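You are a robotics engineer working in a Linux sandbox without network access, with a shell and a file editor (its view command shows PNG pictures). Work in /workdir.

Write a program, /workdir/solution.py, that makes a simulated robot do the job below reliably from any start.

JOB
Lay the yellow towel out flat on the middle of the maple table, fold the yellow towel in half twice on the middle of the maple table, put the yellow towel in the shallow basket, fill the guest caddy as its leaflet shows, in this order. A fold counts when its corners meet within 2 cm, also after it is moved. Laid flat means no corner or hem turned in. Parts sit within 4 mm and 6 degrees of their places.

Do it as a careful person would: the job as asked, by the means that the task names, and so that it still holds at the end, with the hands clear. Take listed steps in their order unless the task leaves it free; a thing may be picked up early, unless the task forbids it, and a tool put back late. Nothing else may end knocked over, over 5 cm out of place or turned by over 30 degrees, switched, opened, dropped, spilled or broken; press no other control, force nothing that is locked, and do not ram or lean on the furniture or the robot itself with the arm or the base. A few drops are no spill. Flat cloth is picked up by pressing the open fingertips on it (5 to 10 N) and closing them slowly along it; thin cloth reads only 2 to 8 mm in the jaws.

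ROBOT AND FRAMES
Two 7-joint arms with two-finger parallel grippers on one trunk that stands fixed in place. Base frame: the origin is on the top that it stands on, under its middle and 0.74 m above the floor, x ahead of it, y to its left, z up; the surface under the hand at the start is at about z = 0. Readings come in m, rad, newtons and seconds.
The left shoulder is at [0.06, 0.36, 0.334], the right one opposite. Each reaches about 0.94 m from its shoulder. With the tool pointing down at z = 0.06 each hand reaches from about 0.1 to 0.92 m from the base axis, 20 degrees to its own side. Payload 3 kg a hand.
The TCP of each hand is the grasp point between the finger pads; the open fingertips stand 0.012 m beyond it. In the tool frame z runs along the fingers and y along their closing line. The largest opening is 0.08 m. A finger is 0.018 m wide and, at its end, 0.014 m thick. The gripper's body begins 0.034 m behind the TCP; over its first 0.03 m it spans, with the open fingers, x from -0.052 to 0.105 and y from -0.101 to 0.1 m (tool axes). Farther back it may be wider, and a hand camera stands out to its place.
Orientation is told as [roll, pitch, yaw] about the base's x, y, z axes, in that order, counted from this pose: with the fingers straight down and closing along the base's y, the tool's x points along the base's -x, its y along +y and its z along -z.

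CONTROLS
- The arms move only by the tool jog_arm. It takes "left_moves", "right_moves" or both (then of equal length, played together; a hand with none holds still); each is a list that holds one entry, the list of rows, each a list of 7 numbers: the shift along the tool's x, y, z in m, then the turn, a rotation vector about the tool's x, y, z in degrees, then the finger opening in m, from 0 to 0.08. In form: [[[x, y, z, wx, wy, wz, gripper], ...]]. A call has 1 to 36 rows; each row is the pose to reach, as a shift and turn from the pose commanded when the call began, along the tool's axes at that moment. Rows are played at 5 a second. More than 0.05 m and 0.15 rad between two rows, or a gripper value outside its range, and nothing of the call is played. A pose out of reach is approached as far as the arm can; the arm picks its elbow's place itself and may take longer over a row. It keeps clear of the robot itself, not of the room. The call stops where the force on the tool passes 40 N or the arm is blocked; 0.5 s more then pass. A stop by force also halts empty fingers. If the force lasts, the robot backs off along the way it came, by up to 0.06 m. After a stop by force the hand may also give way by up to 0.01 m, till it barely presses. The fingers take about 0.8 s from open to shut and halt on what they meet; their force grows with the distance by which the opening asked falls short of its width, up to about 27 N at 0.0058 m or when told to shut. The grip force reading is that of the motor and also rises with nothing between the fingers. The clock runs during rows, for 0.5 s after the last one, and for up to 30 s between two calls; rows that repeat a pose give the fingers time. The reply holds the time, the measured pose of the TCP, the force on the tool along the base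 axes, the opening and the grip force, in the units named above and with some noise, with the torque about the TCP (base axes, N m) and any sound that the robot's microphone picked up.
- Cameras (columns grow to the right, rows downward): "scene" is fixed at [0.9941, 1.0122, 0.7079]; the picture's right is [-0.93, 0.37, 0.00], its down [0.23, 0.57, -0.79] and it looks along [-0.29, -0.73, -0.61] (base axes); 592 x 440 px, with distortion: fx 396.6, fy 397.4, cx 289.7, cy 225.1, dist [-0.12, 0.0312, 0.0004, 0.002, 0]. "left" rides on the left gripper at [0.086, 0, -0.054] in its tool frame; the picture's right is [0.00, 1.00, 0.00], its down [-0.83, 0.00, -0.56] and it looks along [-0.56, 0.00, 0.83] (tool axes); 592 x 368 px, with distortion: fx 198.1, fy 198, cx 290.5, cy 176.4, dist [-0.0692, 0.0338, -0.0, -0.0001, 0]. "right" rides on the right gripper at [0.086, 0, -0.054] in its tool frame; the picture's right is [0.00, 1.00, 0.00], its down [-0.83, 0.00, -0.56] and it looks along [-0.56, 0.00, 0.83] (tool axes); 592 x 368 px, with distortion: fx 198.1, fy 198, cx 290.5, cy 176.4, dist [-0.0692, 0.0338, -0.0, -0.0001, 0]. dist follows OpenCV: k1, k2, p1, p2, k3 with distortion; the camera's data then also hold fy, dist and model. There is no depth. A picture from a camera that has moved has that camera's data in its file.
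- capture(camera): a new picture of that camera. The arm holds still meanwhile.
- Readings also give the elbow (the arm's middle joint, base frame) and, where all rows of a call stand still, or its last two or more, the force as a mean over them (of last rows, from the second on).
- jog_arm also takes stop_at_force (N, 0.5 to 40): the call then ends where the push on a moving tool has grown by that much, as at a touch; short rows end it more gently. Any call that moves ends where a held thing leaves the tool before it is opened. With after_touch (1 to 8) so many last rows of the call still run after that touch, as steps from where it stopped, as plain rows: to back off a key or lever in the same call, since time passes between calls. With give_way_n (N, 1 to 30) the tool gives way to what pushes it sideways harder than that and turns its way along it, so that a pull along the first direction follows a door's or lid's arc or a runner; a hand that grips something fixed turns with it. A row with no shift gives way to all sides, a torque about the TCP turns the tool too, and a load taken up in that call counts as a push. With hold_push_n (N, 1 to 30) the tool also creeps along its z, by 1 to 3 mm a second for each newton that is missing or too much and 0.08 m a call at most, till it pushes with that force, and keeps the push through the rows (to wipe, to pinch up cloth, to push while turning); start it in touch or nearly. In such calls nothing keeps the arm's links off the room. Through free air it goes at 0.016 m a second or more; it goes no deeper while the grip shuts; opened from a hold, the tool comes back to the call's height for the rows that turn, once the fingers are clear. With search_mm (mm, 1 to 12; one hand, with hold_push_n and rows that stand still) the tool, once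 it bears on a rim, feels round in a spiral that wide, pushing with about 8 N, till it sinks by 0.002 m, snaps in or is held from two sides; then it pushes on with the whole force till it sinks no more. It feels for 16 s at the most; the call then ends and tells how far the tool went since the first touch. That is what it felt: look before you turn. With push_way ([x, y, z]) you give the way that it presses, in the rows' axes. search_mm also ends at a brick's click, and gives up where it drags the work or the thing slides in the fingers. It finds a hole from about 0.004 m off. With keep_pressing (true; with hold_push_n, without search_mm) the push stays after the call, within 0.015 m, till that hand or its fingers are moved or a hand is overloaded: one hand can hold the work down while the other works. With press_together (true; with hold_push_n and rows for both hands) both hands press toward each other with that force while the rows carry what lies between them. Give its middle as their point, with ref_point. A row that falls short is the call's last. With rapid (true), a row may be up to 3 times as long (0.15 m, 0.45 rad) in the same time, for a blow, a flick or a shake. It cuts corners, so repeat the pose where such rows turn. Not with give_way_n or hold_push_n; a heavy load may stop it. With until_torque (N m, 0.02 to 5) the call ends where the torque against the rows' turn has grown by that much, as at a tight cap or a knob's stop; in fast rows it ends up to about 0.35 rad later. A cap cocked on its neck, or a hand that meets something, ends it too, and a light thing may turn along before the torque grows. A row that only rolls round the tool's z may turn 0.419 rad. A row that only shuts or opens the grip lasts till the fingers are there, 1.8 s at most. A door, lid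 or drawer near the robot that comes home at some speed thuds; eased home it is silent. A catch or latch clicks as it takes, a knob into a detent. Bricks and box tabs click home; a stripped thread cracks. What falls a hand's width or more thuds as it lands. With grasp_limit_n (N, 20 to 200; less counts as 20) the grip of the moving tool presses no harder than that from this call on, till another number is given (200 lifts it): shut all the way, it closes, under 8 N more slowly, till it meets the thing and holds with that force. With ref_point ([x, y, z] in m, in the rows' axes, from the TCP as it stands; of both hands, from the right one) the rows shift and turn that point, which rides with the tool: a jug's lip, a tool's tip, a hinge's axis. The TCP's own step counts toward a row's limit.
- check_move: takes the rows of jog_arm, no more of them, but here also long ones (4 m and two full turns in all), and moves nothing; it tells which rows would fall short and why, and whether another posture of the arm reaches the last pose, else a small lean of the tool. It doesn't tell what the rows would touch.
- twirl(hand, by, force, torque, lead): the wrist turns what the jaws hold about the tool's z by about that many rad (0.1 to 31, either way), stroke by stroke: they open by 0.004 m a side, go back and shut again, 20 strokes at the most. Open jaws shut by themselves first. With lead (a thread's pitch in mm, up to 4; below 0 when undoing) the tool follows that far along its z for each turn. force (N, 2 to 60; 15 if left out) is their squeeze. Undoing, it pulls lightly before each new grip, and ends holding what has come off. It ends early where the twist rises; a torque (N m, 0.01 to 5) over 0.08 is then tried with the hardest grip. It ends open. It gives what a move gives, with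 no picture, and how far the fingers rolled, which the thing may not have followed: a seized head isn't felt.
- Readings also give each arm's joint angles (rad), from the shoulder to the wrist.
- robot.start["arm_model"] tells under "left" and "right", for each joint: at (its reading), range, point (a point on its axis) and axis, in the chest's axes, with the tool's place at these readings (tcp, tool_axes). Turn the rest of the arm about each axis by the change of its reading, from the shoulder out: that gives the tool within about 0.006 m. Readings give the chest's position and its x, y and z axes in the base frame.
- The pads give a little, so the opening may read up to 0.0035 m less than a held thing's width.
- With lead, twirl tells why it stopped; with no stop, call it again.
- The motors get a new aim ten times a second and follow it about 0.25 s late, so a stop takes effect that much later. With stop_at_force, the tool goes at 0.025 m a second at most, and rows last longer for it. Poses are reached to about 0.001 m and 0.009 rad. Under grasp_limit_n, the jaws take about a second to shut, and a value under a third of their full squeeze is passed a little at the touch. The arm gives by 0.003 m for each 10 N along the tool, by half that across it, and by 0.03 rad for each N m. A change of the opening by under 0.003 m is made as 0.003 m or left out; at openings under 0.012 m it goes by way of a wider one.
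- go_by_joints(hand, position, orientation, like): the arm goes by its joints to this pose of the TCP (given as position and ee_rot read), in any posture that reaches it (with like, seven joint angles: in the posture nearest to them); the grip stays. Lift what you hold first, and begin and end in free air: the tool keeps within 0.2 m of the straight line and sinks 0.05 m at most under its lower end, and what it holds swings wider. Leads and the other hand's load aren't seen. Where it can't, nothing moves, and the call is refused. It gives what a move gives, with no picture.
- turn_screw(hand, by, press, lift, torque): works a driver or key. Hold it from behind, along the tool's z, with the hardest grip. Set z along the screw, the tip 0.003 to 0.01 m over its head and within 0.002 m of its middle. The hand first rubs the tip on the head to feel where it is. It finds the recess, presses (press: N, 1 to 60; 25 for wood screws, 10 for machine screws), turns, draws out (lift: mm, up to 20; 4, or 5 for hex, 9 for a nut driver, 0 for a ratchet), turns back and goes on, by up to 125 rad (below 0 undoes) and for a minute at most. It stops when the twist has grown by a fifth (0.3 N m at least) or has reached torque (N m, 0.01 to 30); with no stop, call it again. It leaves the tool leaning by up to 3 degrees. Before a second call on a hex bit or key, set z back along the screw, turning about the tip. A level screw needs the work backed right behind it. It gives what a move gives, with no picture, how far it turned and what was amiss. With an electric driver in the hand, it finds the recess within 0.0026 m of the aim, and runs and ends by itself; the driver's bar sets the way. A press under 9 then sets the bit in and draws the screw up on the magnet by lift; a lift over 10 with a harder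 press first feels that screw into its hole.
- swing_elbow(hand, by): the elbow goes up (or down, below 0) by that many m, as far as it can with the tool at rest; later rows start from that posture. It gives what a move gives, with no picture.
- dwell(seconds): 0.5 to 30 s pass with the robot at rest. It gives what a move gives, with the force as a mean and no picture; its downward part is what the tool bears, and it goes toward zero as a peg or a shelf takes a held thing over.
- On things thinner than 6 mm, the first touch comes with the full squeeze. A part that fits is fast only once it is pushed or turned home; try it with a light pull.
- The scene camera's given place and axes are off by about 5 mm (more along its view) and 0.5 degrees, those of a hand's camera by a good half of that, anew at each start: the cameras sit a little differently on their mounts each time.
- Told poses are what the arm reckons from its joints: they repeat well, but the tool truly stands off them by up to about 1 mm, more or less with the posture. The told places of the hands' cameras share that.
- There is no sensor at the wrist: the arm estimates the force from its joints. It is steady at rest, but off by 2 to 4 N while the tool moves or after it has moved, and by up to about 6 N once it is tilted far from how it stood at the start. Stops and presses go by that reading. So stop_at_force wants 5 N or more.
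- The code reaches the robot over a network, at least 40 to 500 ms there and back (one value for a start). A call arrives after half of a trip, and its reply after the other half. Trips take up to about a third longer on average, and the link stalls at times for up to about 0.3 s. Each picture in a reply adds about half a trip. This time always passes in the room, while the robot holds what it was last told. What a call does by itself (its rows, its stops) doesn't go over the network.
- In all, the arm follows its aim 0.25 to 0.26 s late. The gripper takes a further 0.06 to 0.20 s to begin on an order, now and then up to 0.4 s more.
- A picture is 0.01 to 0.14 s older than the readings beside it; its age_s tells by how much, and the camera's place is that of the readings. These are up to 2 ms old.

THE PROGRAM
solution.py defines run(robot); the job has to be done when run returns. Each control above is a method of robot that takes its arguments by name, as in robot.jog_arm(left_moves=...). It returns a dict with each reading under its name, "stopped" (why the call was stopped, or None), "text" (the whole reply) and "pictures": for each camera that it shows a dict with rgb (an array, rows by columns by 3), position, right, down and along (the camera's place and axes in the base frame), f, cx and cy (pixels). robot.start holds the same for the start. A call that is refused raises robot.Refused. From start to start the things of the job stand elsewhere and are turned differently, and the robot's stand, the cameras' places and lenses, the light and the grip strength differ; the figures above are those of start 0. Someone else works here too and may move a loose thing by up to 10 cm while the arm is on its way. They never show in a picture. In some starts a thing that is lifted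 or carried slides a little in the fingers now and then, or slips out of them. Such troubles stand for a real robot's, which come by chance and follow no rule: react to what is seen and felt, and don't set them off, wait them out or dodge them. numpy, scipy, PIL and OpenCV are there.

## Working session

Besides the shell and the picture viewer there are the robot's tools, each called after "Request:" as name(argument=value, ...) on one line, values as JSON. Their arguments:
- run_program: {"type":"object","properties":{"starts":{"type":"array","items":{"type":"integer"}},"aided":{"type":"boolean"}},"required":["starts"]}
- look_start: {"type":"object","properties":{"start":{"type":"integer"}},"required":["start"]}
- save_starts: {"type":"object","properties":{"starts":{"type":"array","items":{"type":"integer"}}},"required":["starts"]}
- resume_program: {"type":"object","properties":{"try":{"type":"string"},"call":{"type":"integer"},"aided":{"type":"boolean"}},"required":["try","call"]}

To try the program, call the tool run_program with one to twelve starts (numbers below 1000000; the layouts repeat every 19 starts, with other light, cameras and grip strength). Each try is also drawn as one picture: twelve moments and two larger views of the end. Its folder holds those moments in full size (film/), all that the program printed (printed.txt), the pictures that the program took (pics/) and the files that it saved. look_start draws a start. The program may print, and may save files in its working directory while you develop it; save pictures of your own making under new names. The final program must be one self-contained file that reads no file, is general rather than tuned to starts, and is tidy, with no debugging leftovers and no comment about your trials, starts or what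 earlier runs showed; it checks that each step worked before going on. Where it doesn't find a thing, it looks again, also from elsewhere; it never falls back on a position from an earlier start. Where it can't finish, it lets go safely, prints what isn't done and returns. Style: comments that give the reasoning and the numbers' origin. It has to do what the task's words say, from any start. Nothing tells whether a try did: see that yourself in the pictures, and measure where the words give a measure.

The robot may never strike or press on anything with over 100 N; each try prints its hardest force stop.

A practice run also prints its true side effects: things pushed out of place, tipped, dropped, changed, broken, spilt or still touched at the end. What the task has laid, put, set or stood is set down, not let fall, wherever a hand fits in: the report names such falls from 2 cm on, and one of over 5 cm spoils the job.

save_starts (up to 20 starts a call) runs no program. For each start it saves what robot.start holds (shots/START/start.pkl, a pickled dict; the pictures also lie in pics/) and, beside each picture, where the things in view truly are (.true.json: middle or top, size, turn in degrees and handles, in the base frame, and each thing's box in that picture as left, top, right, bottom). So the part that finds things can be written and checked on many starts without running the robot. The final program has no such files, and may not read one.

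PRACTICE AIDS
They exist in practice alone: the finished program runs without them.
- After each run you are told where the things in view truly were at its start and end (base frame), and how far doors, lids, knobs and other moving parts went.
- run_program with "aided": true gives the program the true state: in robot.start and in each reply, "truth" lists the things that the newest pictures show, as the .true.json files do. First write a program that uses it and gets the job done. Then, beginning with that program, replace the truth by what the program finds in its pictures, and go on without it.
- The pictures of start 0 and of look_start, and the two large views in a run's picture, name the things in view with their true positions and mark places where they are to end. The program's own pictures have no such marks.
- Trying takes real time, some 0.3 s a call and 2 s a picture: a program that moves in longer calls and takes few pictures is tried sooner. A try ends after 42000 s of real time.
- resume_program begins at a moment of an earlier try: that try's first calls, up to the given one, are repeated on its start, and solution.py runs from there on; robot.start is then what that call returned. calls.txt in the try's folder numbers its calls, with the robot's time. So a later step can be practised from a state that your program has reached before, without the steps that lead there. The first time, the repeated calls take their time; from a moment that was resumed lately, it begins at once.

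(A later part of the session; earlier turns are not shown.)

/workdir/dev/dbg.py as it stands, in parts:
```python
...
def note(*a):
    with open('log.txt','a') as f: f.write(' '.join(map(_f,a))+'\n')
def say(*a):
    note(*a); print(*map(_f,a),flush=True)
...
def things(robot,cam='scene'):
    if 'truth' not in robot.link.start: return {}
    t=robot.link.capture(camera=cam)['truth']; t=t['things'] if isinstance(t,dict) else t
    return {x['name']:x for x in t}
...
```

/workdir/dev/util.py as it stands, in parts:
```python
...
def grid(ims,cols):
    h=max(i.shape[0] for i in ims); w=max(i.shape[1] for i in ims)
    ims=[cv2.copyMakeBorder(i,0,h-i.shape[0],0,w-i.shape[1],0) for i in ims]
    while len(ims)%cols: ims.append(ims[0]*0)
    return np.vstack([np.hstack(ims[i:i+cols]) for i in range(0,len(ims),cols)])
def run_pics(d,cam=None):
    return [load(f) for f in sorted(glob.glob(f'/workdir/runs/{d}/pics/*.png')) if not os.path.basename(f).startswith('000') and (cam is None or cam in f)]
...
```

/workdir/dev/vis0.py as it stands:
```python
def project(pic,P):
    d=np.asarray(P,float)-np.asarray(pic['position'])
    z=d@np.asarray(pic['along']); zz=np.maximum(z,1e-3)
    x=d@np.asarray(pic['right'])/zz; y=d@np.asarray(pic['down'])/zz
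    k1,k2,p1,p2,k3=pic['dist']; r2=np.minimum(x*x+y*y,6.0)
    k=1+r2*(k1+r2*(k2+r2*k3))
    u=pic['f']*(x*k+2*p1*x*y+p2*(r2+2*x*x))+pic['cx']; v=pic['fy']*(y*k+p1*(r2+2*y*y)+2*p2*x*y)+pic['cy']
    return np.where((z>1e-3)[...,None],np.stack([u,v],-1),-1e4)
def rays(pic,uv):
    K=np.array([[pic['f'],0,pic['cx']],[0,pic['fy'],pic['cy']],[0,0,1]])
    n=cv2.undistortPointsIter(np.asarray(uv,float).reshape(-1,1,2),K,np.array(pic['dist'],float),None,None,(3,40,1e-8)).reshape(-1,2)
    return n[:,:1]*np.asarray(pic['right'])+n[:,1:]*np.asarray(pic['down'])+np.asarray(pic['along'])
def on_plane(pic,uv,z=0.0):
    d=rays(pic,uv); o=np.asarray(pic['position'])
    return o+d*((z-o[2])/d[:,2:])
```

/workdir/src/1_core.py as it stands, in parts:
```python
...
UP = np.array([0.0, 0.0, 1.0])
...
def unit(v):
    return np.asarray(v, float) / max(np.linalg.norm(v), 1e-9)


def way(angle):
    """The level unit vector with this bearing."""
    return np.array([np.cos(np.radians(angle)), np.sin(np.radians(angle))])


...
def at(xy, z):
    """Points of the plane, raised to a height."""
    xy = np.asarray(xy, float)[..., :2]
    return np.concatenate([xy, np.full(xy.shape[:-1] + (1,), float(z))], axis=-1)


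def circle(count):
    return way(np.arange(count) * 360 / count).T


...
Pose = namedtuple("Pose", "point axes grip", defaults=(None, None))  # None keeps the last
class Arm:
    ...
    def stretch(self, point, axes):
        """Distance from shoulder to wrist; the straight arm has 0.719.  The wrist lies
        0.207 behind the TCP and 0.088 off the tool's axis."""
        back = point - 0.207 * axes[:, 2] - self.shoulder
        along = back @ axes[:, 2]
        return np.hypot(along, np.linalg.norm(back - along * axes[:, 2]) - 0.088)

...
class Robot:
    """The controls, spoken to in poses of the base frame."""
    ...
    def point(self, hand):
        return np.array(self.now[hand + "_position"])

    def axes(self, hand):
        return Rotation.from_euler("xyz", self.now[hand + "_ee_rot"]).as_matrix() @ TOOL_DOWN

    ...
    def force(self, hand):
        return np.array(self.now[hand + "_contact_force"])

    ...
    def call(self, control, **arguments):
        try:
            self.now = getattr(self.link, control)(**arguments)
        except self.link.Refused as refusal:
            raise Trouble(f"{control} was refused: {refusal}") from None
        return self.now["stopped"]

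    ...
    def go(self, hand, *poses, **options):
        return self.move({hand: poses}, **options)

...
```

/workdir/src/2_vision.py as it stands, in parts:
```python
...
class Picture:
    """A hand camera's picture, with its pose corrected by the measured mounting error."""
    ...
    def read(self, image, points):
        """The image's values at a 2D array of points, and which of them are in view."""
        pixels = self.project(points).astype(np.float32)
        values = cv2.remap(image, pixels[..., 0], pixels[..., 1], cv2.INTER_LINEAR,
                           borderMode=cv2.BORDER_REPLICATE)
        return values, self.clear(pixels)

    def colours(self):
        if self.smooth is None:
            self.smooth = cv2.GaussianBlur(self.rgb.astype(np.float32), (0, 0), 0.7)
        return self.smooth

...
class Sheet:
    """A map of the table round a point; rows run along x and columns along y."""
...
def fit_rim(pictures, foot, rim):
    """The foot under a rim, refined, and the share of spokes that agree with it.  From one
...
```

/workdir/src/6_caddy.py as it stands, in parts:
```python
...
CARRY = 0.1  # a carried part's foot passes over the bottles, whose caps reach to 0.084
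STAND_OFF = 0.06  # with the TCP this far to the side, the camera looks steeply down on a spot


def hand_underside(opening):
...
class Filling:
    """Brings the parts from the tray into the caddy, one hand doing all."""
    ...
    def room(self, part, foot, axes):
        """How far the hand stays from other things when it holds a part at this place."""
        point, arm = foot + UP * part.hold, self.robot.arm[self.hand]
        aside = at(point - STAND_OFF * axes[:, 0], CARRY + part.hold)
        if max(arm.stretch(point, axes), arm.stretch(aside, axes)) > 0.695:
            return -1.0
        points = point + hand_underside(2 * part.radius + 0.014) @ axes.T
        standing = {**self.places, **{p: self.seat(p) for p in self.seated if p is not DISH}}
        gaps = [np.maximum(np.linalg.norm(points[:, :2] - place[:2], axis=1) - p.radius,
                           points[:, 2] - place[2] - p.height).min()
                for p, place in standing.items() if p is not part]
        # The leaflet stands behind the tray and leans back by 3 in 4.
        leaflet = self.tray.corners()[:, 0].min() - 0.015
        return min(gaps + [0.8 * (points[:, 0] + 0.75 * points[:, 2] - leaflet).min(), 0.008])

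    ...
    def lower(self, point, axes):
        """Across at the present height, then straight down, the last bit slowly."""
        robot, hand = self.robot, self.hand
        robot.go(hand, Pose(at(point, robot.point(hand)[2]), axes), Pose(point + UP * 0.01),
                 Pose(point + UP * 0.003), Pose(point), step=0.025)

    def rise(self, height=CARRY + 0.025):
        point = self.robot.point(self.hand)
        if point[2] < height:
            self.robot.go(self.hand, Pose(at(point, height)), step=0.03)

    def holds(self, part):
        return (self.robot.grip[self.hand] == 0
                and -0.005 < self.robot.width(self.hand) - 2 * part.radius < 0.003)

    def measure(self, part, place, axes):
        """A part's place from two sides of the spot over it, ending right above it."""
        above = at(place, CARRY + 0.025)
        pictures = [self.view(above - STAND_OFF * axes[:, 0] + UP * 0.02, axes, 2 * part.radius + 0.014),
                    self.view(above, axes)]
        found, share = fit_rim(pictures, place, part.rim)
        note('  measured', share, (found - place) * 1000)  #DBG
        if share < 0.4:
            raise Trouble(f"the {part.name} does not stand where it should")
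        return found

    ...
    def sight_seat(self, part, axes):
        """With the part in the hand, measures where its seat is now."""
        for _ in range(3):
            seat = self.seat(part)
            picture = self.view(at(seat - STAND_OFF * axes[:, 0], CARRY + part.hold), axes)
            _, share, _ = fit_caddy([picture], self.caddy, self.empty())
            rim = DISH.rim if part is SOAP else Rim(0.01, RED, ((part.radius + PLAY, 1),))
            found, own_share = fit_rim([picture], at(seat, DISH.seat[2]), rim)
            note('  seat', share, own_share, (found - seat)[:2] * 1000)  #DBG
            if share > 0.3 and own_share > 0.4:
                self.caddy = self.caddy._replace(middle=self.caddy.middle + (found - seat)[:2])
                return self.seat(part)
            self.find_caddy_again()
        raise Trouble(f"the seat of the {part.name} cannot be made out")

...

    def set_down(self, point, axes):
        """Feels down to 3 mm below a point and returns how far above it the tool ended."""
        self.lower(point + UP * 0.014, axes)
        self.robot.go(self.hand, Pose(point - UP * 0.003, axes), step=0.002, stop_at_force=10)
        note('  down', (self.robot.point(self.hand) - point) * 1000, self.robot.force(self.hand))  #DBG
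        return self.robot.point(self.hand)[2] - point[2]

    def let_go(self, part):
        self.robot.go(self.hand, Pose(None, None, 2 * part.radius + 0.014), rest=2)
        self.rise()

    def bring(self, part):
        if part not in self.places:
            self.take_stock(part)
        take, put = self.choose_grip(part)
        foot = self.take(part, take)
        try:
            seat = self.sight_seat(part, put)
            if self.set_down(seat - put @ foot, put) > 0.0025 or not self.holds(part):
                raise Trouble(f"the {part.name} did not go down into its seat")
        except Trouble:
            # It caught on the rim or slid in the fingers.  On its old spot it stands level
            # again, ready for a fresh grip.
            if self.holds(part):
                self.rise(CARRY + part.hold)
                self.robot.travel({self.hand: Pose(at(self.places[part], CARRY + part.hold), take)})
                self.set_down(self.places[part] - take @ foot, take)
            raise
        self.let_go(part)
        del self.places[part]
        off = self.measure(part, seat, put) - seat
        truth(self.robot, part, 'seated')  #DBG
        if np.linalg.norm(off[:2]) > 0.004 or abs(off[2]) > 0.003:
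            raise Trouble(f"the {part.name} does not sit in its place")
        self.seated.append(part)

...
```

Request:
run_program(starts=[192,214,300,301,302,303,304,305], aided=true)

```text
start 192: the program ran to its end; ended at 266 s after 193 calls; force stops 0; side effects: none; picture: runs/043_start192/film.png
truly, at the start (base frame, m): yellow towel middle [0.537, 0.279, 0.022], its own corners [[0.521, 0.218, 0.003], [0.447, 0.337, 0.004], [0.51, 0.342, 0.041], [0.593, 0.185, 0.003]], 29% lying open; middle of the maple table top [0.46, 0.28, 0.0], turned 90.0 degrees; towel basket top [0.494, 0.623, 0.008], turned 108.0 degrees; bamboo guest caddy middle [0.632, -0.13, 0.008], turned -99.0 degrees; mini shampoo middle [0.415, 0.006, 0.043], turned 90.0 degrees; mini lotion middle [0.415, -0.15, 0.043], turned 90.0 degrees; mini body wash middle [0.415, -0.044, 0.043], turned 90.0 degrees; votive candle middle [0.415, -0.097, 0.025], turned 90.0 degrees; round guest dish middle [0.485, -0.008, 0.015], turned 90.0 degrees; guest cup middle [0.485, -0.138, 0.039], turned 90.0 degrees; round guest soap middle [0.487, -0.075, 0.015], turned 90.0 degrees; gray toiletry tray middle [0.452, -0.072, 0.007], turned 90.0 degrees; shallow basket middle [0.494, 0.623, 0.023], turned 108.0 degrees; guest caddy leaflet middle [0.216, 0.035, 0.133], turned 98.0 degrees; red t-shirt middle [0.347, -0.361, 0.036], its own corners (two of the hem, then the upper outer ends) [[0.426, -0.357, 0.005], [0.354, -0.365, 0.005], [0.298, -0.263, 0.005], [0.402, -0.438, 0.005]], the middle of its top edge [0.263, -0.338, 0.009], 20% lying open
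truly, at the end (base frame, m): yellow towel middle [0.537, 0.279, 0.022], its own corners [[0.521, 0.218, 0.003], [0.447, 0.337, 0.004], [0.51, 0.342, 0.041], [0.593, 0.185, 0.003]], 29% lying open; middle of the maple table top [0.46, 0.28, 0.0], turned 90.0 degrees; towel basket top [0.494, 0.623, 0.008], turned 108.0 degrees; bamboo guest caddy middle [0.632, -0.13, 0.008], turned -99.0 degrees; mini shampoo middle [0.676, -0.059, 0.044], turned 89.0 degrees; mini lotion middle [0.663, -0.15, 0.044], turned 90.0 degrees; mini body wash middle [0.669, -0.105, 0.044], turned 79.0 degrees; votive candle middle [0.653, -0.203, 0.026], turned 50.0 degrees; round guest dish middle [0.615, -0.078, 0.016], turned 92.0 degrees; guest cup middle [0.598, -0.161, 0.04], turned 89.0 degrees; round guest soap middle [0.616, -0.077, 0.03], turned 101.0 degrees; gray toiletry tray middle [0.452, -0.072, 0.007], turned 90.0 degrees; red t-shirt middle [0.347, -0.361, 0.036], its own corners (two of the hem, then the upper outer ends) [[0.426, -0.357, 0.005], [0.354, -0.365, 0.005], [0.298, -0.263, 0.005], [0.402, -0.438, 0.005]], the middle of its top edge [0.263, -0.338, 0.009], 20% lying open; small wash tub middle [0.35, -0.352, 0.023], turned 90.0 degrees; shallow basket middle [0.494, 0.623, 0.023], turned 108.0 degrees; guest caddy leaflet middle [0.216, 0.035, 0.133], turned 98.0 degrees
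Trouble: stopped in row 4 (right hand): the held thing left the tool; the commanded pose is now the measured one.
Trouble: the dish did not go down into its seat.
t 265 876.1

start 214: the program ran to its end; ended at 249 s after 175 calls; force stops 0; side effects: none; picture: runs/043_start214/film.png
truly, at the start (base frame, m): yellow towel middle [0.537, 0.329, 0.022], its own corners [[0.521, 0.268, 0.003], [0.447, 0.387, 0.004], [0.51, 0.392, 0.041], [0.593, 0.235, 0.003]], 29% lying open; middle of the maple table top [0.46, 0.33, 0.0], turned 90.0 degrees; towel basket top [0.484, 0.58, 0.008], turned 95.0 degrees; bamboo guest caddy middle [0.635, 0.047, 0.008], turned -103.0 degrees; mini shampoo middle [0.402, 0.048, 0.043], turned 95.0 degrees; mini lotion middle [0.414, -0.107, 0.043], turned 95.0 degrees; mini body wash middle [0.406, -0.002, 0.043], turned 95.0 degrees; votive candle middle [0.41, -0.055, 0.025], turned 95.0 degrees; round guest dish middle [0.473, 0.04, 0.015], turned 95.0 degrees; guest cup middle [0.483, -0.09, 0.039], turned 95.0 degrees; round guest soap middle [0.48, -0.027, 0.015], turned 95.0 degrees; gray toiletry tray middle [0.445, -0.027, 0.007], turned 95.0 degrees; shallow basket middle [0.484, 0.58, 0.023], turned 95.0 degrees; guest caddy leaflet middle [0.198, 0.057, 0.133], turned 85.0 degrees; red t-shirt middle [0.347, -0.311, 0.036], its own corners (two of the hem, then the upper outer ends) [[0.426, -0.307, 0.005], [0.354, -0.315, 0.005], [0.298, -0.213, 0.005], [0.402, -0.388, 0.005]], the middle of its top edge [0.263, -0.288, 0.009], 20% lying open; small wash tub middle [0.35, -0.302, 0.023], turned 90.0 degrees
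truly, at the end (base frame, m): yellow towel middle [0.537, 0.329, 0.022], its own corners [[0.521, 0.268, 0.003], [0.447, 0.387, 0.004], [0.51, 0.392, 0.041], [0.593, 0.235, 0.003]], 29% lying open; middle of the maple table top [0.46, 0.33, 0.0], turned 90.0 degrees; towel basket top [0.484, 0.58, 0.008], turned 95.0 degrees; bamboo guest caddy middle [0.635, 0.047, 0.008], turned -103.0 degrees; mini shampoo middle [0.684, 0.113, 0.044], turned 95.0 degrees; mini lotion middle [0.664, 0.024, 0.044], turned 95.0 degrees; mini body wash middle [0.674, 0.069, 0.044], turned 95.0 degrees; votive candle middle [0.652, -0.027, 0.026], turned 95.0 degrees; round guest dish middle [0.621, 0.099, 0.016], turned 95.0 degrees; guest cup middle [0.6, 0.017, 0.04], turned 95.0 degrees; round guest soap middle [0.621, 0.098, 0.03], turned 114.0 degrees; gray toiletry tray middle [0.445, -0.027, 0.007], turned 95.0 degrees; red t-shirt middle [0.347, -0.311, 0.036], its own corners (two of the hem, then the upper outer ends) [[0.426, -0.307, 0.005], [0.354, -0.315, 0.005], [0.298, -0.213, 0.005], [0.402, -0.388, 0.005]], the middle of its top edge [0.263, -0.288, 0.009], 20% lying open; small wash tub middle [0.35, -0.302, 0.023], turned 90.0 degrees; guest caddy leaflet middle [0.198, 0.057, 0.133], turned 85.0 degrees
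Trouble: the dish did not go down into its seat.
t 248 836.6

start 300: the program ran to its end; ended at 244 s after 174 calls; force stops 0; side effects: none; picture: runs/043_start300/film.png
truly, at the start (base frame, m): yellow towel middle [0.537, -0.121, 0.022], its own corners [[0.521, -0.182, 0.003], [0.447, -0.063, 0.004], [0.51, -0.058, 0.041], [0.593, -0.215, 0.003]], 29% lying open; middle of the maple table top [0.46, -0.12, 0.0], turned 90.0 degrees; towel basket top [0.512, 0.164, 0.008], turned 80.0 degrees; bamboo guest caddy middle [0.65, -0.441, 0.008], turned 85.0 degrees; mini shampoo middle [0.408, -0.402, 0.043], turned 99.0 degrees; mini lotion middle [0.431, -0.556, 0.043], turned 99.0 degrees; mini body wash middle [0.415, -0.451, 0.043], turned 99.0 degrees; votive candle middle [0.423, -0.504, 0.025], turned 99.0 degrees; round guest dish middle [0.479, -0.405, 0.015], turned 99.0 degrees; guest cup middle [0.499, -0.534, 0.039], turned 99.0 degrees; round guest soap middle [0.491, -0.471, 0.015], turned 99.0 degrees; gray toiletry tray middle [0.456, -0.473, 0.007], turned 99.0 degrees; guest caddy leaflet middle [0.235, -0.405, 0.133], turned 89.0 degrees; shallow basket middle [0.512, 0.164, 0.023], turned 80.0 degrees; red t-shirt middle [0.347, -0.761, 0.036], its own corners (two of the hem, then the upper outer ends) [[0.426, -0.757, 0.005], [0.354, -0.765, 0.005], [0.298, -0.663, 0.005], [0.402, -0.838, 0.005]], the middle of its top edge [0.263, -0.738, 0.009], 20% lying open; small wash tub middle [0.35, -0.752, 0.023], turned 90.0 degrees
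truly, at the end (base frame, m): yellow towel middle [0.537, -0.121, 0.022], its own corners [[0.521, -0.182, 0.003], [0.447, -0.063, 0.004], [0.51, -0.058, 0.041], [0.593, -0.215, 0.003]], 29% lying open; middle of the maple table top [0.46, -0.12, 0.0], turned 90.0 degrees; towel basket top [0.512, 0.164, 0.008], turned 80.0 degrees; bamboo guest caddy middle [0.65, -0.441, 0.008], turned 85.0 degrees; mini shampoo middle [0.611, -0.513, 0.044], turned 99.0 degrees; mini lotion middle [0.62, -0.422, 0.044], turned 99.0 degrees; mini body wash middle [0.615, -0.468, 0.044], turned 98.0 degrees; votive candle middle [0.626, -0.369, 0.026], turned 99.0 degrees; round guest dish middle [0.673, -0.491, 0.016], turned 8.0 degrees; guest cup middle [0.682, -0.407, 0.04], turned 99.0 degrees; round guest soap middle [0.675, -0.492, 0.03], turned 48.0 degrees; gray toiletry tray middle [0.456, -0.473, 0.007], turned 99.0 degrees; small towel tub middle [0.327, 0.529, 0.023], turned 91.0 degrees; guest caddy leaflet middle [0.235, -0.405, 0.133], turned 89.0 degrees
Trouble: the cup did not go down into its seat.
t 243.2 817.3

start 301: the program ran to its end; ended at 228 s after 176 calls; force stops 0; side effects: none; picture: runs/043_start301/film.png
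truly, at the start (base frame, m): yellow towel middle [0.537, 0.279, 0.022], its own corners [[0.521, 0.218, 0.003], [0.447, 0.337, 0.004], [0.51, 0.342, 0.041], [0.593, 0.185, 0.003]], 29% lying open; middle of the maple table top [0.46, 0.28, 0.0], turned 90.0 degrees; towel basket top [0.525, 0.553, 0.008], turned 65.0 degrees; bamboo guest caddy middle [0.637, -0.123, 0.008], turned -179.0 degrees; mini shampoo middle [0.408, 0.008, 0.043], turned 90.0 degrees; mini lotion middle [0.408, -0.148, 0.043], turned 90.0 degrees; mini body wash middle [0.408, -0.042, 0.043], turned 90.0 degrees; votive candle middle [0.408, -0.095, 0.025], turned 90.0 degrees; round guest dish middle [0.478, -0.006, 0.015], turned 90.0 degrees; guest cup middle [0.478, -0.136, 0.039], turned 90.0 degrees; round guest soap middle [0.48, -0.073, 0.015], turned 90.0 degrees; gray toiletry tray middle [0.445, -0.07, 0.007], turned 90.0 degrees; shallow basket middle [0.525, 0.553, 0.023], turned 65.0 degrees; red t-shirt middle [0.347, -0.361, 0.036], its own corners (two of the hem, then the upper outer ends) [[0.426, -0.357, 0.005], [0.354, -0.365, 0.005], [0.298, -0.263, 0.005], [0.402, -0.438, 0.005]], the middle of its top edge [0.263, -0.338, 0.009], 20% lying open; small wash tub middle [0.35, -0.352, 0.023], turned 90.0 degrees; guest caddy leaflet middle [0.205, 0.037, 0.133], turned 93.0 degrees
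truly, at the end (base frame, m): yellow towel middle [0.537, 0.279, 0.022], its own corners [[0.521, 0.218, 0.003], [0.447, 0.337, 0.004], [0.51, 0.342, 0.041], [0.593, 0.185, 0.003]], 29% lying open; middle of the maple table top [0.46, 0.28, 0.0], turned 90.0 degrees; towel basket top [0.525, 0.553, 0.008], turned 65.0 degrees; bamboo guest caddy middle [0.637, -0.123, 0.008], turned -179.0 degrees; mini shampoo middle [0.714, -0.154, 0.044], turned 90.0 degrees; mini lotion middle [0.622, -0.155, 0.044], turned 70.0 degrees; mini body wash middle [0.668, -0.154, 0.044], turned 100.0 degrees; votive candle middle [0.568, -0.155, 0.026], turned 69.0 degrees; round guest dish middle [0.684, -0.096, 0.016], turned 50.0 degrees; guest cup middle [0.601, -0.096, 0.04], turned 90.0 degrees; round guest soap middle [0.684, -0.096, 0.03], turned 90.0 degrees; gray toiletry tray middle [0.437, -0.071, 0.007], turned 91.0 degrees; shallow basket middle [0.525, 0.553, 0.023], turned 65.0 degrees; small wash tub middle [0.35, -0.352, 0.023], turned 90.0 degrees; red t-shirt middle [0.347, -0.361, 0.036], its own corners (two of the hem, then the upper outer ends) [[0.426, -0.357, 0.005], [0.354, -0.365, 0.005], [0.298, -0.263, 0.005], [0.402, -0.438, 0.005]], the middle of its top edge [0.263, -0.338, 0.009], 20% lying open; guest caddy leaflet middle [0.205, 0.037, 0.133], turned 93.0 degrees
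Trouble: the candle did not go down into its seat.
t 227.4 751.2

start 302: the program ran to its end; ended at 381 s after 283 calls; force stops 0; side effects: none; picture: runs/043_start302/film.png
truly, at the start (base frame, m): yellow towel middle [0.536, 0.177, 0.024], its own corners [[0.521, 0.118, 0.003], [0.449, 0.24, 0.003], [0.503, 0.226, 0.052], [0.592, 0.084, 0.003]], 27% lying open; middle of the maple table top [0.46, 0.18, 0.0], turned 90.0 degrees; towel basket top [0.504, 0.428, 0.008], turned 61.0 degrees; bamboo guest caddy middle [0.637, -0.166, 0.008], turned 92.0 degrees; mini shampoo middle [0.422, -0.095, 0.043], turned 88.0 degrees; mini lotion middle [0.417, -0.251, 0.043], turned 88.0 degrees; mini body wash middle [0.421, -0.145, 0.043], turned 88.0 degrees; votive candle middle [0.419, -0.198, 0.025], turned 88.0 degrees; round guest dish middle [0.492, -0.111, 0.015], turned 88.0 degrees; guest cup middle [0.487, -0.241, 0.039], turned 88.0 degrees; round guest soap middle [0.491, -0.178, 0.015], turned 88.0 degrees; shallow basket middle [0.504, 0.428, 0.023], turned 61.0 degrees; gray toiletry tray middle [0.457, -0.174, 0.007], turned 88.0 degrees
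truly, at the end (base frame, m): yellow towel middle [0.536, 0.177, 0.024], its own corners [[0.521, 0.118, 0.003], [0.449, 0.24, 0.003], [0.503, 0.226, 0.052], [0.592, 0.084, 0.003]], 27% lying open; middle of the maple table top [0.46, 0.18, 0.0], turned 90.0 degrees; towel basket top [0.504, 0.428, 0.008], turned 61.0 degrees; bamboo guest caddy middle [0.636, -0.168, 0.008], turned 91.0 degrees; mini shampoo middle [0.605, -0.244, 0.044], turned 87.0 degrees; mini lotion middle [0.603, -0.153, 0.044], turned 87.0 degrees; mini body wash middle [0.603, -0.198, 0.044], turned 86.0 degrees; votive candle middle [0.602, -0.099, 0.026], turned 87.0 degrees; round guest dish middle [0.663, -0.215, 0.016], turned -26.0 degrees; guest cup middle [0.663, -0.131, 0.04], turned 88.0 degrees; round guest soap middle [0.663, -0.215, 0.03], turned 58.0 degrees; gray toiletry tray middle [0.457, -0.174, 0.007], turned 88.0 degrees; shallow basket middle [0.504, 0.428, 0.023], turned 61.0 degrees; guest caddy leaflet middle [0.226, -0.044, 0.133], turned 82.0 degrees
Trouble: the dish did not go down into its seat.
Trouble: the dish did not go down into its seat.
Trouble: the dish did not go down into its seat.
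Trouble: the dish did not go down into its seat.
Trouble: the dish did not go down into its seat.
t 380.6 1696

start 303: the program ran to its end; ended at 204 s after 150 calls; force stops 0; side effects: none; picture: runs/043_start303/film.png
truly, at the start (base frame, m): yellow towel middle [0.537, 0.179, 0.022], its own corners [[0.521, 0.118, 0.003], [0.447, 0.237, 0.004], [0.51, 0.242, 0.041], [0.593, 0.085, 0.003]], 29% lying open; middle of the maple table top [0.46, 0.18, 0.0], turned 90.0 degrees; towel basket top [0.511, 0.521, 0.008], turned 78.0 degrees; bamboo guest caddy middle [0.628, -0.178, 0.008], turned -102.0 degrees; mini shampoo middle [0.408, -0.092, 0.043], turned 90.0 degrees; mini lotion middle [0.408, -0.248, 0.043], turned 90.0 degrees; mini body wash middle [0.408, -0.142, 0.043], turned 90.0 degrees; votive candle middle [0.408, -0.195, 0.025], turned 90.0 degrees; round guest dish middle [0.478, -0.106, 0.015], turned 90.0 degrees; guest cup middle [0.478, -0.236, 0.039], turned 90.0 degrees; round guest soap middle [0.48, -0.173, 0.015], turned 90.0 degrees; gray toiletry tray middle [0.445, -0.17, 0.007], turned 90.0 degrees; red t-shirt middle [0.347, -0.461, 0.036], its own corners (two of the hem, then the upper outer ends) [[0.426, -0.457, 0.005], [0.354, -0.465, 0.005], [0.298, -0.363, 0.005], [0.402, -0.538, 0.005]], the middle of its top edge [0.263, -0.438, 0.009], 20% lying open; small wash tub middle [0.35, -0.452, 0.023], turned 90.0 degrees; shallow basket middle [0.511, 0.521, 0.023], turned 78.0 degrees; guest caddy leaflet middle [0.194, -0.04, 0.133], turned 89.0 degrees
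truly, at the end (base frame, m): yellow towel middle [0.537, 0.179, 0.022], its own corners [[0.521, 0.118, 0.003], [0.447, 0.237, 0.004], [0.51, 0.242, 0.041], [0.593, 0.085, 0.003]], 29% lying open; middle of the maple table top [0.46, 0.18, 0.0], turned 90.0 degrees; towel basket top [0.511, 0.521, 0.008], turned 78.0 degrees; bamboo guest caddy middle [0.628, -0.178, 0.008], turned -102.0 degrees; mini shampoo middle [0.676, -0.109, 0.044], turned 90.0 degrees; mini lotion middle [0.657, -0.2, 0.044], turned 89.0 degrees; mini body wash middle [0.667, -0.155, 0.044], turned 79.0 degrees; votive candle middle [0.645, -0.253, 0.026], turned 50.0 degrees; round guest dish middle [0.612, -0.125, 0.016], turned 50.0 degrees; guest cup middle [0.593, -0.207, 0.04], turned 90.0 degrees; round guest soap middle [0.613, -0.124, 0.03], turned 100.0 degrees; gray toiletry tray middle [0.445, -0.17, 0.007], turned 90.0 degrees; shallow basket middle [0.511, 0.521, 0.023], turned 78.0 degrees; red t-shirt middle [0.347, -0.461, 0.036], its own corners (two of the hem, then the upper outer ends) [[0.426, -0.457, 0.005], [0.354, -0.465, 0.005], [0.298, -0.363, 0.005], [0.402, -0.538, 0.005]], the middle of its top edge [0.263, -0.438, 0.009], 20% lying open; small wash tub middle [0.35, -0.452, 0.023], turned 90.0 degrees; guest caddy leaflet middle [0.194, -0.04, 0.133], turned 89.0 degrees
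t 203.2 678.8

start 304: the program ran to its end; ended at 253 s after 150 calls; force stops 0; side effects: none; picture: runs/043_start304/film.png
truly, at the start (base frame, m): yellow towel middle [0.537, 0.179, 0.022], its own corners [[0.521, 0.118, 0.003], [0.447, 0.237, 0.004], [0.51, 0.242, 0.041], [0.593, 0.085, 0.003]], 29% lying open; middle of the maple table top [0.46, 0.18, 0.0], turned 90.0 degrees; towel basket top [0.507, 0.483, 0.008], turned 110.0 degrees; bamboo guest caddy middle [0.648, -0.106, 0.008], turned -94.0 degrees; mini shampoo middle [0.406, -0.099, 0.043], turned 91.0 degrees; mini lotion middle [0.408, -0.255, 0.043], turned 91.0 degrees; mini body wash middle [0.406, -0.149, 0.043], turned 91.0 degrees; votive candle middle [0.407, -0.202, 0.025], turned 91.0 degrees; round guest dish middle [0.476, -0.112, 0.015], turned 91.0 degrees; guest cup middle [0.478, -0.242, 0.039], turned 91.0 degrees; round guest soap middle [0.479, -0.179, 0.015], turned 91.0 degrees; gray toiletry tray middle [0.444, -0.177, 0.007], turned 91.0 degrees; shallow basket middle [0.507, 0.483, 0.023], turned 110.0 degrees
truly, at the end (base frame, m): yellow towel middle [0.537, 0.179, 0.022], its own corners [[0.521, 0.118, 0.003], [0.447, 0.237, 0.004], [0.51, 0.242, 0.041], [0.593, 0.085, 0.003]], 29% lying open; middle of the maple table top [0.46, 0.18, 0.0], turned 90.0 degrees; towel basket top [0.507, 0.483, 0.008], turned 110.0 degrees; bamboo guest caddy middle [0.648, -0.106, 0.008], turned -94.0 degrees; mini shampoo middle [0.686, -0.031, 0.044], turned 91.0 degrees; mini lotion middle [0.681, -0.124, 0.044], turned 91.0 degrees; mini body wash middle [0.683, -0.077, 0.044], turned 91.0 degrees; votive candle middle [0.676, -0.176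, 0.026], turned 31.0 degrees; round guest dish middle [0.626, -0.057, 0.016], turned 61.0 degrees; guest cup middle [0.618, -0.139, 0.04], turned 91.0 degrees; round guest soap middle [0.626, -0.056, 0.03], turned 110.0 degrees; gray toiletry tray middle [0.444, -0.177, 0.007], turned 91.0 degrees; shallow basket middle [0.507, 0.483, 0.023], turned 110.0 degrees; guest caddy leaflet middle [0.193, -0.07, 0.133], turned 99.0 degrees; small wash tub middle [0.35, -0.452, 0.023], turned 90.0 degrees; red t-shirt middle [0.347, -0.461, 0.036], its own corners (two of the hem, then the upper outer ends) [[0.426, -0.457, 0.005], [0.354, -0.465, 0.005], [0.298, -0.363, 0.005], [0.402, -0.538, 0.005]], the middle of its top edge [0.263, -0.438, 0.009], 20% lying open
t 251 828

start 305: the program ran to its end; ended at 194 s after 151 calls; force stops 0; side effects: none; picture: runs/043_start305/film.png
truly, at the start (base frame, m): yellow towel middle [0.537, 0.279, 0.022], its own corners [[0.521, 0.218, 0.003], [0.447, 0.337, 0.004], [0.51, 0.342, 0.041], [0.593, 0.185, 0.003]], 29% lying open; middle of the maple table top [0.46, 0.28, 0.0], turned 90.0 degrees; towel basket top [0.512, 0.521, 0.008], turned 81.0 degrees; bamboo guest caddy middle [0.651, 0.011, 0.008], turned 82.0 degrees; mini shampoo middle [0.433, -0.015, 0.043], turned 78.0 degrees; mini lotion middle [0.401, -0.168, 0.043], turned 78.0 degrees; mini body wash middle [0.423, -0.064, 0.043], turned 78.0 degrees; votive candle middle [0.412, -0.116, 0.025], turned 78.0 degrees; round guest dish middle [0.498, -0.043, 0.015], turned 78.0 degrees; guest cup middle [0.472, -0.17, 0.039], turned 78.0 degrees; round guest soap middle [0.487, -0.109, 0.015], turned 78.0 degrees; gray toiletry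 tray middle [0.453, -0.099, 0.007], turned 78.0 degrees; shallow basket middle [0.512, 0.521, 0.023], turned 81.0 degrees
truly, at the end (base frame, m): yellow towel middle [0.537, 0.279, 0.022], its own corners [[0.521, 0.218, 0.003], [0.447, 0.337, 0.004], [0.51, 0.342, 0.041], [0.593, 0.185, 0.003]], 29% lying open; towel basket top [0.512, 0.521, 0.008], turned 81.0 degrees; bamboo guest caddy middle [0.651, 0.01, 0.008], turned 82.0 degrees; mini shampoo middle [0.609, -0.06, 0.044], turned 78.0 degrees; mini lotion middle [0.621, 0.03, 0.044], turned 78.0 degrees; mini body wash middle [0.615, -0.015, 0.044], turned 79.0 degrees; votive candle middle [0.629, 0.083, 0.026], turned 129.0 degrees; round guest dish middle [0.671, -0.042, 0.016], turned 112.0 degrees; guest cup middle [0.684, 0.042, 0.04], turned 78.0 degrees; round guest soap middle [0.672, -0.042, 0.03], turned 39.0 degrees; gray toiletry tray middle [0.453, -0.099, 0.007], turned 78.0 degrees; red t-shirt middle [0.347, -0.361, 0.036], its own corners (two of the hem, then the upper outer ends) [[0.426, -0.357, 0.005], [0.354, -0.365, 0.005], [0.298, -0.263, 0.005], [0.402, -0.438, 0.005]], the middle of its top edge [0.263, -0.338, 0.009], 20% lying open; small wash tub middle [0.35, -0.352, 0.023], turned 90.0 degrees
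t 193.3 652.8
```

```bash
cd /workdir/runs; for d in 043*; do echo $d; grep -B2 -A1 "^Trouble" $d/log.txt | cut -c1-160; grep "T seated" $d/log.txt | awk '{printf "%s%s/%s ", $(NF-2),$(NF-1),$NF}'; echo; done
```

```text
043_start192
  measured 0.7708 [-0.195,-0.418,-0.575]

Trouble: stopped in row 4 (right hand): the held thing left the tool; the commanded pose is now the measured one.
  T trouble t=142 [2.0,2.6,-111.1] [0.487, -0.006, 0.015] [0.004, 0.026] 0
--
  down [0.0,0.3,5.0] [-0.3,0.3,1.9]
  down [0.7,0.1,4.2] [-0.3,-0.1,-0.7]
Trouble: the dish did not go down into its seat.
  T trouble t=181 [0.4,0.2,-14.6] [0.487, -0.004, 0.019] [0.007, 0.03] 1
[0.005,0.083]/0 [0.005,0.083]/0 [0.005,0.083]/0 [0.005,0.047]/0 [0.005,0.027]/0 [0.019,0.041]/0 [0.005,0.075]/0 
043_start214
  down [-0.1,-1.2,5.6] [1.0,-0.3,1.4]
  down [0.4,-0.3,3.9] [0.0,-1.1,-1.0]
Trouble: the dish did not go down into its seat.
  T trouble t=163 [-0.6,1.8,-14.5] [0.473, 0.04, 0.019] [0.003, 0.035] 8
[0.005,0.083]/0 [0.005,0.083]/0 [0.005,0.083]/0 [0.005,0.047]/0 [0.005,0.027]/0 [0.019,0.041]/0 [0.005,0.075]/0 
043_start300
  down [-0.1,-0.3,5.2] [-0.6,-0.7,0.3]
  down [0.643,0.042,0.101] [0.0,-1.9,0.4]
Trouble: the cup did not go down into its seat.
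  T trouble t=204 [-0.5,-0.2,-17.5] [0.499, -0.534, 0.039] [0.004, 0.074] 0
[0.005,0.083]/0 [0.005,0.083]/0 [0.005,0.083]/0 [0.005,0.047]/0 [0.005,0.027]/0 [0.019,0.041]/0 [0.005,0.075]/0 
043_start301
  down [0.3,0.2,6.5] [-0.2,-0.5,0.7]
  down [0.415,0.178,-0.2] [0.6,-0.6,1.2]
Trouble: the candle did not go down into its seat.
  T trouble t=126 [1.7,-0.4,-15.5] [0.409, -0.094, 0.025] [0.004, 0.046] 0
[0.005,0.083]/0 [0.005,0.083]/0 [0.005,0.083]/0 [0.005,0.047]/0 [0.005,0.027]/0 [0.019,0.041]/0 [0.005,0.075]/0 
043_start302
  down [0.5,0.2,5.3] [-0.4,-0.4,0.9]
  down [0.164,-0.018,-0.199] [-0.2,0.4,2.2]
Trouble: the dish did not go down into its seat.
  T trouble t=142 [1.2,-1.4,-14.8] [0.492, -0.111, 0.015] [0.004, 0.026] 0
--
  down [0.5,0.6,4.6] [0.7,2.0,0.8]
  down [0.211,0.015,-0.401] [-2.5,-1.4,5.4]
Trouble: the dish did not go down into its seat.
  T trouble t=183 [1.8,-1.8,-14.6] [0.493, -0.112, 0.015] [0.004, 0.026] 0
--
  down [1.0,-0.3,4.6] [-1.1,0.3,0.9]
  down [0.008,0.66,0.294] [-1.0,-0.1,1.2]
Trouble: the dish did not go down into its seat.
  T trouble t=223 [2.4,-1.9,-15.8] [0.493, -0.111, 0.015] [0.004, 0.026] 0
--
  down [0.8,0.2,5.4] [-2.0,-0.9,0.9]
  down [-0.447,0.638,-0.196] [-2.3,0.1,6.4]
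Trouble: the dish did not go down into its seat.
  T trouble t=262 [1.3,-0.7,-14.9] [0.492, -0.111, 0.015] [0.004, 0.026] 0
--
  down [0.5,0.1,4.3] [1.6,0.8,0.2]
  down [0.386,-0.106,-0.39] [1.9,-0.8,4.9]
Trouble: the dish did not go down into its seat.
  T trouble t=300 [2.0,-1.0,-13.9] [0.493, -0.111, 0.015] [0.004, 0.027] 0
[0.005,0.083]/0 [0.005,0.083]/0 [0.005,0.083]/0 [0.005,0.047]/0 [0.005,0.027]/0 [0.019,0.041]/0 [0.005,0.075]/0 
043_start303
[0.005,0.083]/0 [0.005,0.083]/0 [0.005,0.083]/0 [0.005,0.047]/0 [0.005,0.027]/0 [0.019,0.041]/0 [0.005,0.075]/0 
043_start304
[0.005,0.083]/0 [0.005,0.083]/0 [0.005,0.083]/0 [0.005,0.047]/0 [0.005,0.027]/0 [0.019,0.041]/0 [0.005,0.075]/0 
043_start305
[0.005,0.083]/0 [0.005,0.083]/0 [0.005,0.083]/0 [0.005,0.047]/0 [0.005,0.027]/0 [0.019,0.041]/0 [0.005,0.075]/0 
```

```bash
cd /workdir/dev; sed -n '/^dish grip/,$p' ../runs/043_start302/log.txt | grep -v "merit" | head -24 | cut -c1-120; grep calib ../runs/043_start302/log.txt; cat > t5.py <<'EOF'
import sys,time,io,contextlib,re
from util import *
exec(open('../src/1_core.py').read()+open('../src/2_vision.py').read())
np.set_printoptions(precision=1, suppress=True, linewidth=200)
ims=[]
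for d,xy in [('043_start302',(.492,-.111)),('043_start214',(.473,.040)),('043_start192',(.485,-.008)),('043_start303',(.478,-.106)),('043_start304',(.476,-.112))]:
    l=[l for l in open(f'../runs/{d}/log.txt') if l.startswith('calib')][0].split()
    m=np.array(eval(l[-1]))/1000
    R=[Picture(p,m) for p in run_pics(d,l[1])]
    k=[i for i,p in enumerate(R) if np.linalg.norm((p.eye-p.axes@np.array([0,0,0]))[:2]-xy)<0.06 and 0.17<p.eye[2]<0.225 and i>12][0]
    for V in ([R[k]],[R[k+1]],R[k:k+2]):
        x,sh=fit_rim(V,at(xy,.004),DISH.rim); print((x-at(xy,.004))*1000,'%.2f'%sh,end=' | ')
    print()
    for p in R[k:k+2]:
        S=Sheet(np.array(xy),(.04,.04),.00033); im=np.clip(p.read(p.colours(),at(S.xy,.0255))[0][...,::-1]*1.6,0,255).astype(np.uint8).copy()
        for r in(.0247,.028):
            for q in circle(24): im[int(round(121+q[0]*r/.00033)),int(round(121+q[1]*r/.00033))]=(0,0,255)
        ims.append(im)
cv2.imwrite('/workdir/v/a.png',grid(ims[0::2]+ims[1::2],5))
EOF
python3 t5.py
```

```text
dish grip 120 20 12 [8.0,8.0]
  measured 0.6979 [0.123,0.283,-0.808]
  seat 0.8854 0.875 [-1.176,-1.042]
  down [0.5,0.2,5.3] [-0.4,-0.4,0.9]
  down [0.164,-0.018,-0.199] [-0.2,0.4,2.2]
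Trouble: the dish did not go down into its seat.
  T trouble t=142 [1.2,-1.4,-14.8] [0.492, -0.111, 0.015] [0.004, 0.026] 0
dish grip 140 20 12 [8.0,8.0]
  measured 0.849 [0.0,0.0,-2.1]
  seat 0.8333 0.875 [0.043,-0.543]
  down [0.5,0.6,4.6] [0.7,2.0,0.8]
  down [0.211,0.015,-0.401] [-2.5,-1.4,5.4]
Trouble: the dish did not go down into its seat.
  T trouble t=183 [1.8,-1.8,-14.6] [0.493, -0.112, 0.015] [0.004, 0.026] 0
dish grip 140 20 12 [8.0,8.0]
  measured 0.8073 [0.138,0.209,-0.969]
  seat 0.8333 0.7708 [-0.982,-1.14]
  down [1.0,-0.3,4.6] [-1.1,0.3,0.9]
  down [0.008,0.66,0.294] [-1.0,-0.1,1.2]
Trouble: the dish did not go down into its seat.
  T trouble t=223 [2.4,-1.9,-15.8] [0.493, -0.111, 0.015] [0.004, 0.026] 0
dish grip -40 -20 12 [8.0,8.0]
  measured 0.8021 [0.275,-0.893,-0.718]
  seat 0.9688 0.9792 [-1.341,-1.356]
calibrated right [0.636,-0.165] 92.89 0.9497 [-1.3,0.4,-3.6,-5.3,9.9,-8.1]
[-0.6  0.3  0. ] 0.74 | [-1.2  1.   0. ] 0.76 | [-1.1  0.8  0. ] 0.66 | 
[0.7 0.2 0. ] 0.25 | [ 0.2 -0.8  0. ] 0.82 | [ 0.3 -0.7 -0.4] 0.49 | 
[0.6 0.2 0. ] 0.73 | [-0.   0.2  0. ] 0.80 | [ 0.3  0.2 -0.2] 0.76 | 
[-0.6  0.2  0. ] 0.78 | [-1.  -0.4  0. ] 0.73 | [-0.9 -0.2 -0.5] 0.74 | 
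[-0.1 -1.1  0. ] 0.70 | [-0.2 -0.9  0. ] 0.81 | [-0.3 -1.2 -1. ] 0.77 | 
```

View /workdir/v/a.png

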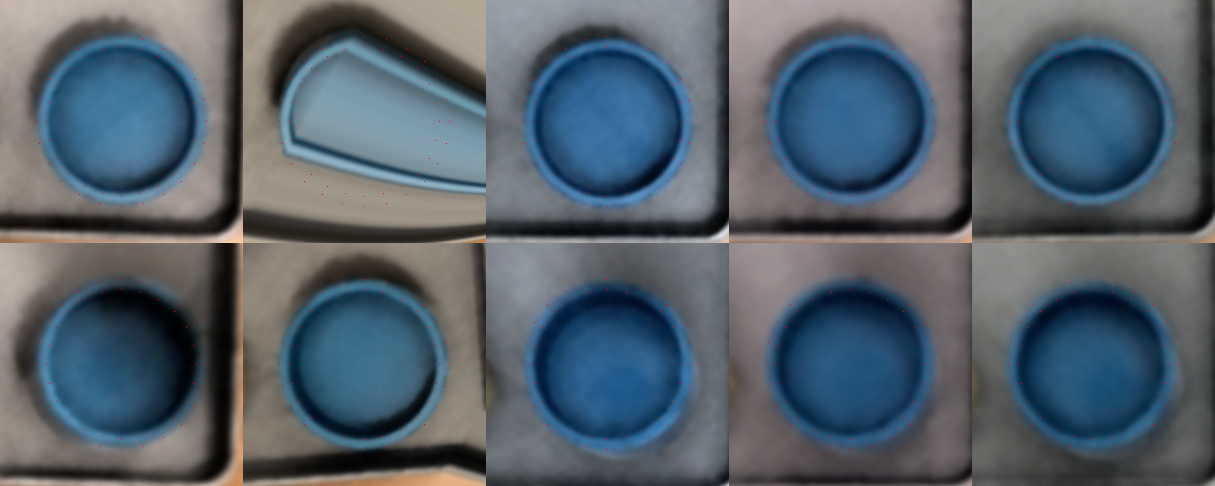

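```bash
cd /workdir; awk '$2>118 && $2<140' runs/043_start302/calls.txt | tr '\n' ';'; cat > dev/m_jam.py <<'EOF'
def run(link):
    robot=Robot(link); robot.grip[RIGHT]=0.0
    p0=robot.point(RIGHT); A=robot.axes(RIGHT); print(p0)
    def show(tag):
        T=things(robot,'right'); d=T.get('round guest dish'); c=T.get('bamboo guest caddy')
        say(tag,(robot.point(RIGHT)-p0)*1000,robot.force(RIGHT),d['centre'],d['foot_top_z'],d['tilt'],c['centre'][:2],c['yaw'])
    show('start')
    for k in range(7):
        row=[*(A.T@np.array([0,0,-0.0025])),0,0,0,0.0]
        robot.call('jog_arm',right_moves=[[[float(v) for v in row]]*3]); show(k)
        if robot.force(RIGHT)[2]>22: break
EOF
python3 build.py dev/m_jam.py
```

```text
97 118.8 s jog_arm;98 118.9 s capture;99 121.0 s jog_arm;100 123.2 s jog_arm;101 124.7 s jog_arm;102 127.9 s jog_arm;103 128.0 s capture;104 130.3 s jog_arm;105 132.6 s jog_arm;106 133.8 s jog_arm;107 137.3 s jog_arm;108 139.1 s jog_arm;867 lines
```

Request:
resume_program(try="043_start302", call=104, aided=true)

```text
start 302: the program ran to its end; ended at 140 s after 15 calls; force stops 0; side effects: gc dish is still touched; picture: runs/044_start302/film.png
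truly, at the start (base frame, m): yellow towel middle [0.536, 0.177, 0.024], its own corners [[0.521, 0.118, 0.003], [0.449, 0.24, 0.003], [0.503, 0.226, 0.052], [0.592, 0.084, 0.003]], 27% lying open; middle of the maple table top [0.46, 0.18, 0.0], turned 90.0 degrees; towel basket top [0.504, 0.428, 0.008], turned 61.0 degrees; bamboo guest caddy middle [0.637, -0.166, 0.008], turned 92.0 degrees; mini shampoo middle [0.422, -0.095, 0.043], turned 88.0 degrees; mini lotion middle [0.417, -0.251, 0.043], turned 88.0 degrees; mini body wash middle [0.421, -0.145, 0.043], turned 88.0 degrees; votive candle middle [0.419, -0.198, 0.025], turned 88.0 degrees; round guest dish middle [0.492, -0.111, 0.015], turned 88.0 degrees; guest cup middle [0.487, -0.241, 0.039], turned 88.0 degrees; round guest soap middle [0.491, -0.178, 0.015], turned 88.0 degrees; shallow basket middle [0.504, 0.428, 0.023], turned 61.0 degrees; gray toiletry tray middle [0.457, -0.174, 0.007], turned 88.0 degrees
truly, at the end (base frame, m): yellow towel middle [0.536, 0.177, 0.024], its own corners [[0.521, 0.118, 0.003], [0.449, 0.24, 0.003], [0.503, 0.226, 0.052], [0.592, 0.084, 0.003]], 27% lying open; middle of the maple table top [0.46, 0.18, 0.0], turned 90.0 degrees; towel basket top [0.504, 0.428, 0.008], turned 61.0 degrees; bamboo guest caddy middle [0.637, -0.165, 0.008], turned 92.0 degrees; mini shampoo middle [0.608, -0.242, 0.044], turned 88.0 degrees; mini lotion middle [0.604, -0.151, 0.044], turned 88.0 degrees; mini body wash middle [0.605, -0.196, 0.044], turned 87.0 degrees; votive candle middle [0.603, -0.097, 0.026], turned 88.0 degrees; round guest dish middle [0.663, -0.212, 0.021], turned -13.0 degrees; guest cup middle [0.487, -0.241, 0.039], turned 88.0 degrees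; round guest soap middle [0.491, -0.178, 0.015], turned 88.0 degrees; gray toiletry tray middle [0.457, -0.174, 0.007], turned 88.0 degrees; shallow basket middle [0.504, 0.428, 0.023], turned 61.0 degrees; small wash tub middle [0.35, -0.452, 0.023], turned 90.0 degrees; red t-shirt middle [0.347, -0.461, 0.036], its own corners (two of the hem, then the upper outer ends) [[0.426, -0.457, 0.005], [0.354, -0.465, 0.005], [0.298, -0.363, 0.005], [0.402, -0.538, 0.005]], the middle of its top edge [0.263, -0.438, 0.009], 20% lying open
[ 0.665 -0.211  0.045]
start [0.0,0.0,0.0] [-0.1,-0.4,-0.7] [0.663, -0.212, 0.03] [0.018, 0.041] 0 [0.637, -0.165] 92
0 [-0.2,0.0,-3.2] [-0.5,-0.4,-0.6] [0.663, -0.212, 0.027] [0.016, 0.038] 0 [0.637, -0.165] 92
1 [-0.4,0.0,-4.6] [-0.4,-0.3,1.6] [0.663, -0.212, 0.026] [0.014, 0.037] 1 [0.637, -0.165] 92
2 [0.7,0.1,-6.0] [1.5,-0.4,2.8] [0.663, -0.212, 0.024] [0.01, 0.038] 5 [0.637, -0.165] 92
3 [1.6,0.3,-7.8] [2.0,0.1,3.1] [0.664, -0.212, 0.022] [0.006, 0.039] 8 [0.637, -0.165] 92
4 [1.0,0.3,-9.0] [1.8,-0.6,5.1] [0.663, -0.213, 0.021] [0.003, 0.04] 12 [0.637, -0.165] 92
5 [1.2,0.3,-9.0] [-4.5,-1.4,13.0] [0.663, -0.213, 0.021] [0.003, 0.04] 12 [0.637, -0.165] 92
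6 [1.5,0.4,-9.3] [-5.3,-3.3,17.3] [0.663, -0.212, 0.021] [0.003, 0.04] 12 [0.637, -0.165] 92
```

```bash
cd /workdir; python3 - <<'EOF'
s=open('src/6_caddy.py').read()
s=s.replace('''STAND_OFF = 0.06  # with the TCP this far to the side, the camera looks steeply down on a spot

''','''

def aside(point, axes):
    """The TCP's place, level with a point, from which the camera looks most steeply down on
    what stands below that point without losing it over the picture's top edge."""
    return point - (0.06 + 0.15 * axes[2, 0]) * at(unit(axes[:2, 0]), 0)

''')
s=s.replace('''        aside = at(point - STAND_OFF * axes[:, 0], CARRY + part.hold)
        if max(arm.stretch(point, axes), arm.stretch(aside, axes)) > 0.695:''','''        if max(arm.stretch(p, axes) for p in (point, aside(point + UP * CARRY, axes))) > 0.695:''')
s=s.replace("above - STAND_OFF * axes[:, 0] + UP * 0.02","aside(above + UP * 0.02, axes)").replace("at(seat - STAND_OFF * axes[:, 0], CARRY + part.hold)","aside(at(seat, CARRY + part.hold), axes)")
a=s.index("    def set_down"); b=s.index("    def let_go")
s=s[:a]+'''    def set_down(self, point, axes, stir=0.0):
        """Feels down to 3 mm below a point and returns how far above it the tool ended.
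        Aim and grip are together about as uncertain as the play in a recess, so the tool may
        stir in a small circle while the foot passes the rim, 10 mm over the floor."""
        self.lower(point + UP * 0.013, axes)
        spiral = [point + at(stir * way(60 * row), 0.012 - 0.0004 * row) for row in range(18 if stir else 0)]
        self.robot.go(self.hand, *(Pose(p, axes) for p in spiral + [point + UP * 0.004, point - UP * 0.003]),
                      step=0.0025, stop_at_force=10)
        note('  down', (self.robot.point(self.hand) - point) * 1000, self.robot.force(self.hand))  #DBG
        return self.robot.point(self.hand)[2] - point[2]

'''+s[b:]
s=s.replace("if self.set_down(seat - put @ foot, put) > 0.0025 or not self.holds(part):","short = self.set_down(seat - put @ foot, put, 0.0 if part is SOAP else 0.002)\n            if short > 0.0025 or not self.holds(part):")
open('src/6_caddy.py','w').write(s)
EOF
grep -n STAND_OFF src/*.py; cat > dev/m_jam.py <<'EOF'
def run(link):
    robot=Robot(link); robot.grip[RIGHT]=0.0
    p0=robot.point(RIGHT); A=robot.axes(RIGHT); F=Filling(robot,0.18)
    def show(tag):
        T=things(robot,'right'); d=T.get('round guest dish'); c=T.get('bamboo guest caddy')
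        say(tag,(robot.point(RIGHT)-p0)*1000,robot.force(RIGHT),d['centre'],d['foot_top_z'],d['tilt'],c['centre'][:2],c['yaw'])
    for dx,dy in((0,0),(0.0035,0),(0.0015,0.0018),(0,-0.0005)):
        c=np.array(things(robot,'right')['bamboo guest caddy']['centre'])-[0.637,-0.165,0.008]
        F.set_down(p0-UP*0.0137+[dx,dy,0]+c,A,0.002); show((dx,dy))
        F.rise(0.06)
EOF
python3 build.py dev/m_jam.py
```

```text
875 lines
```

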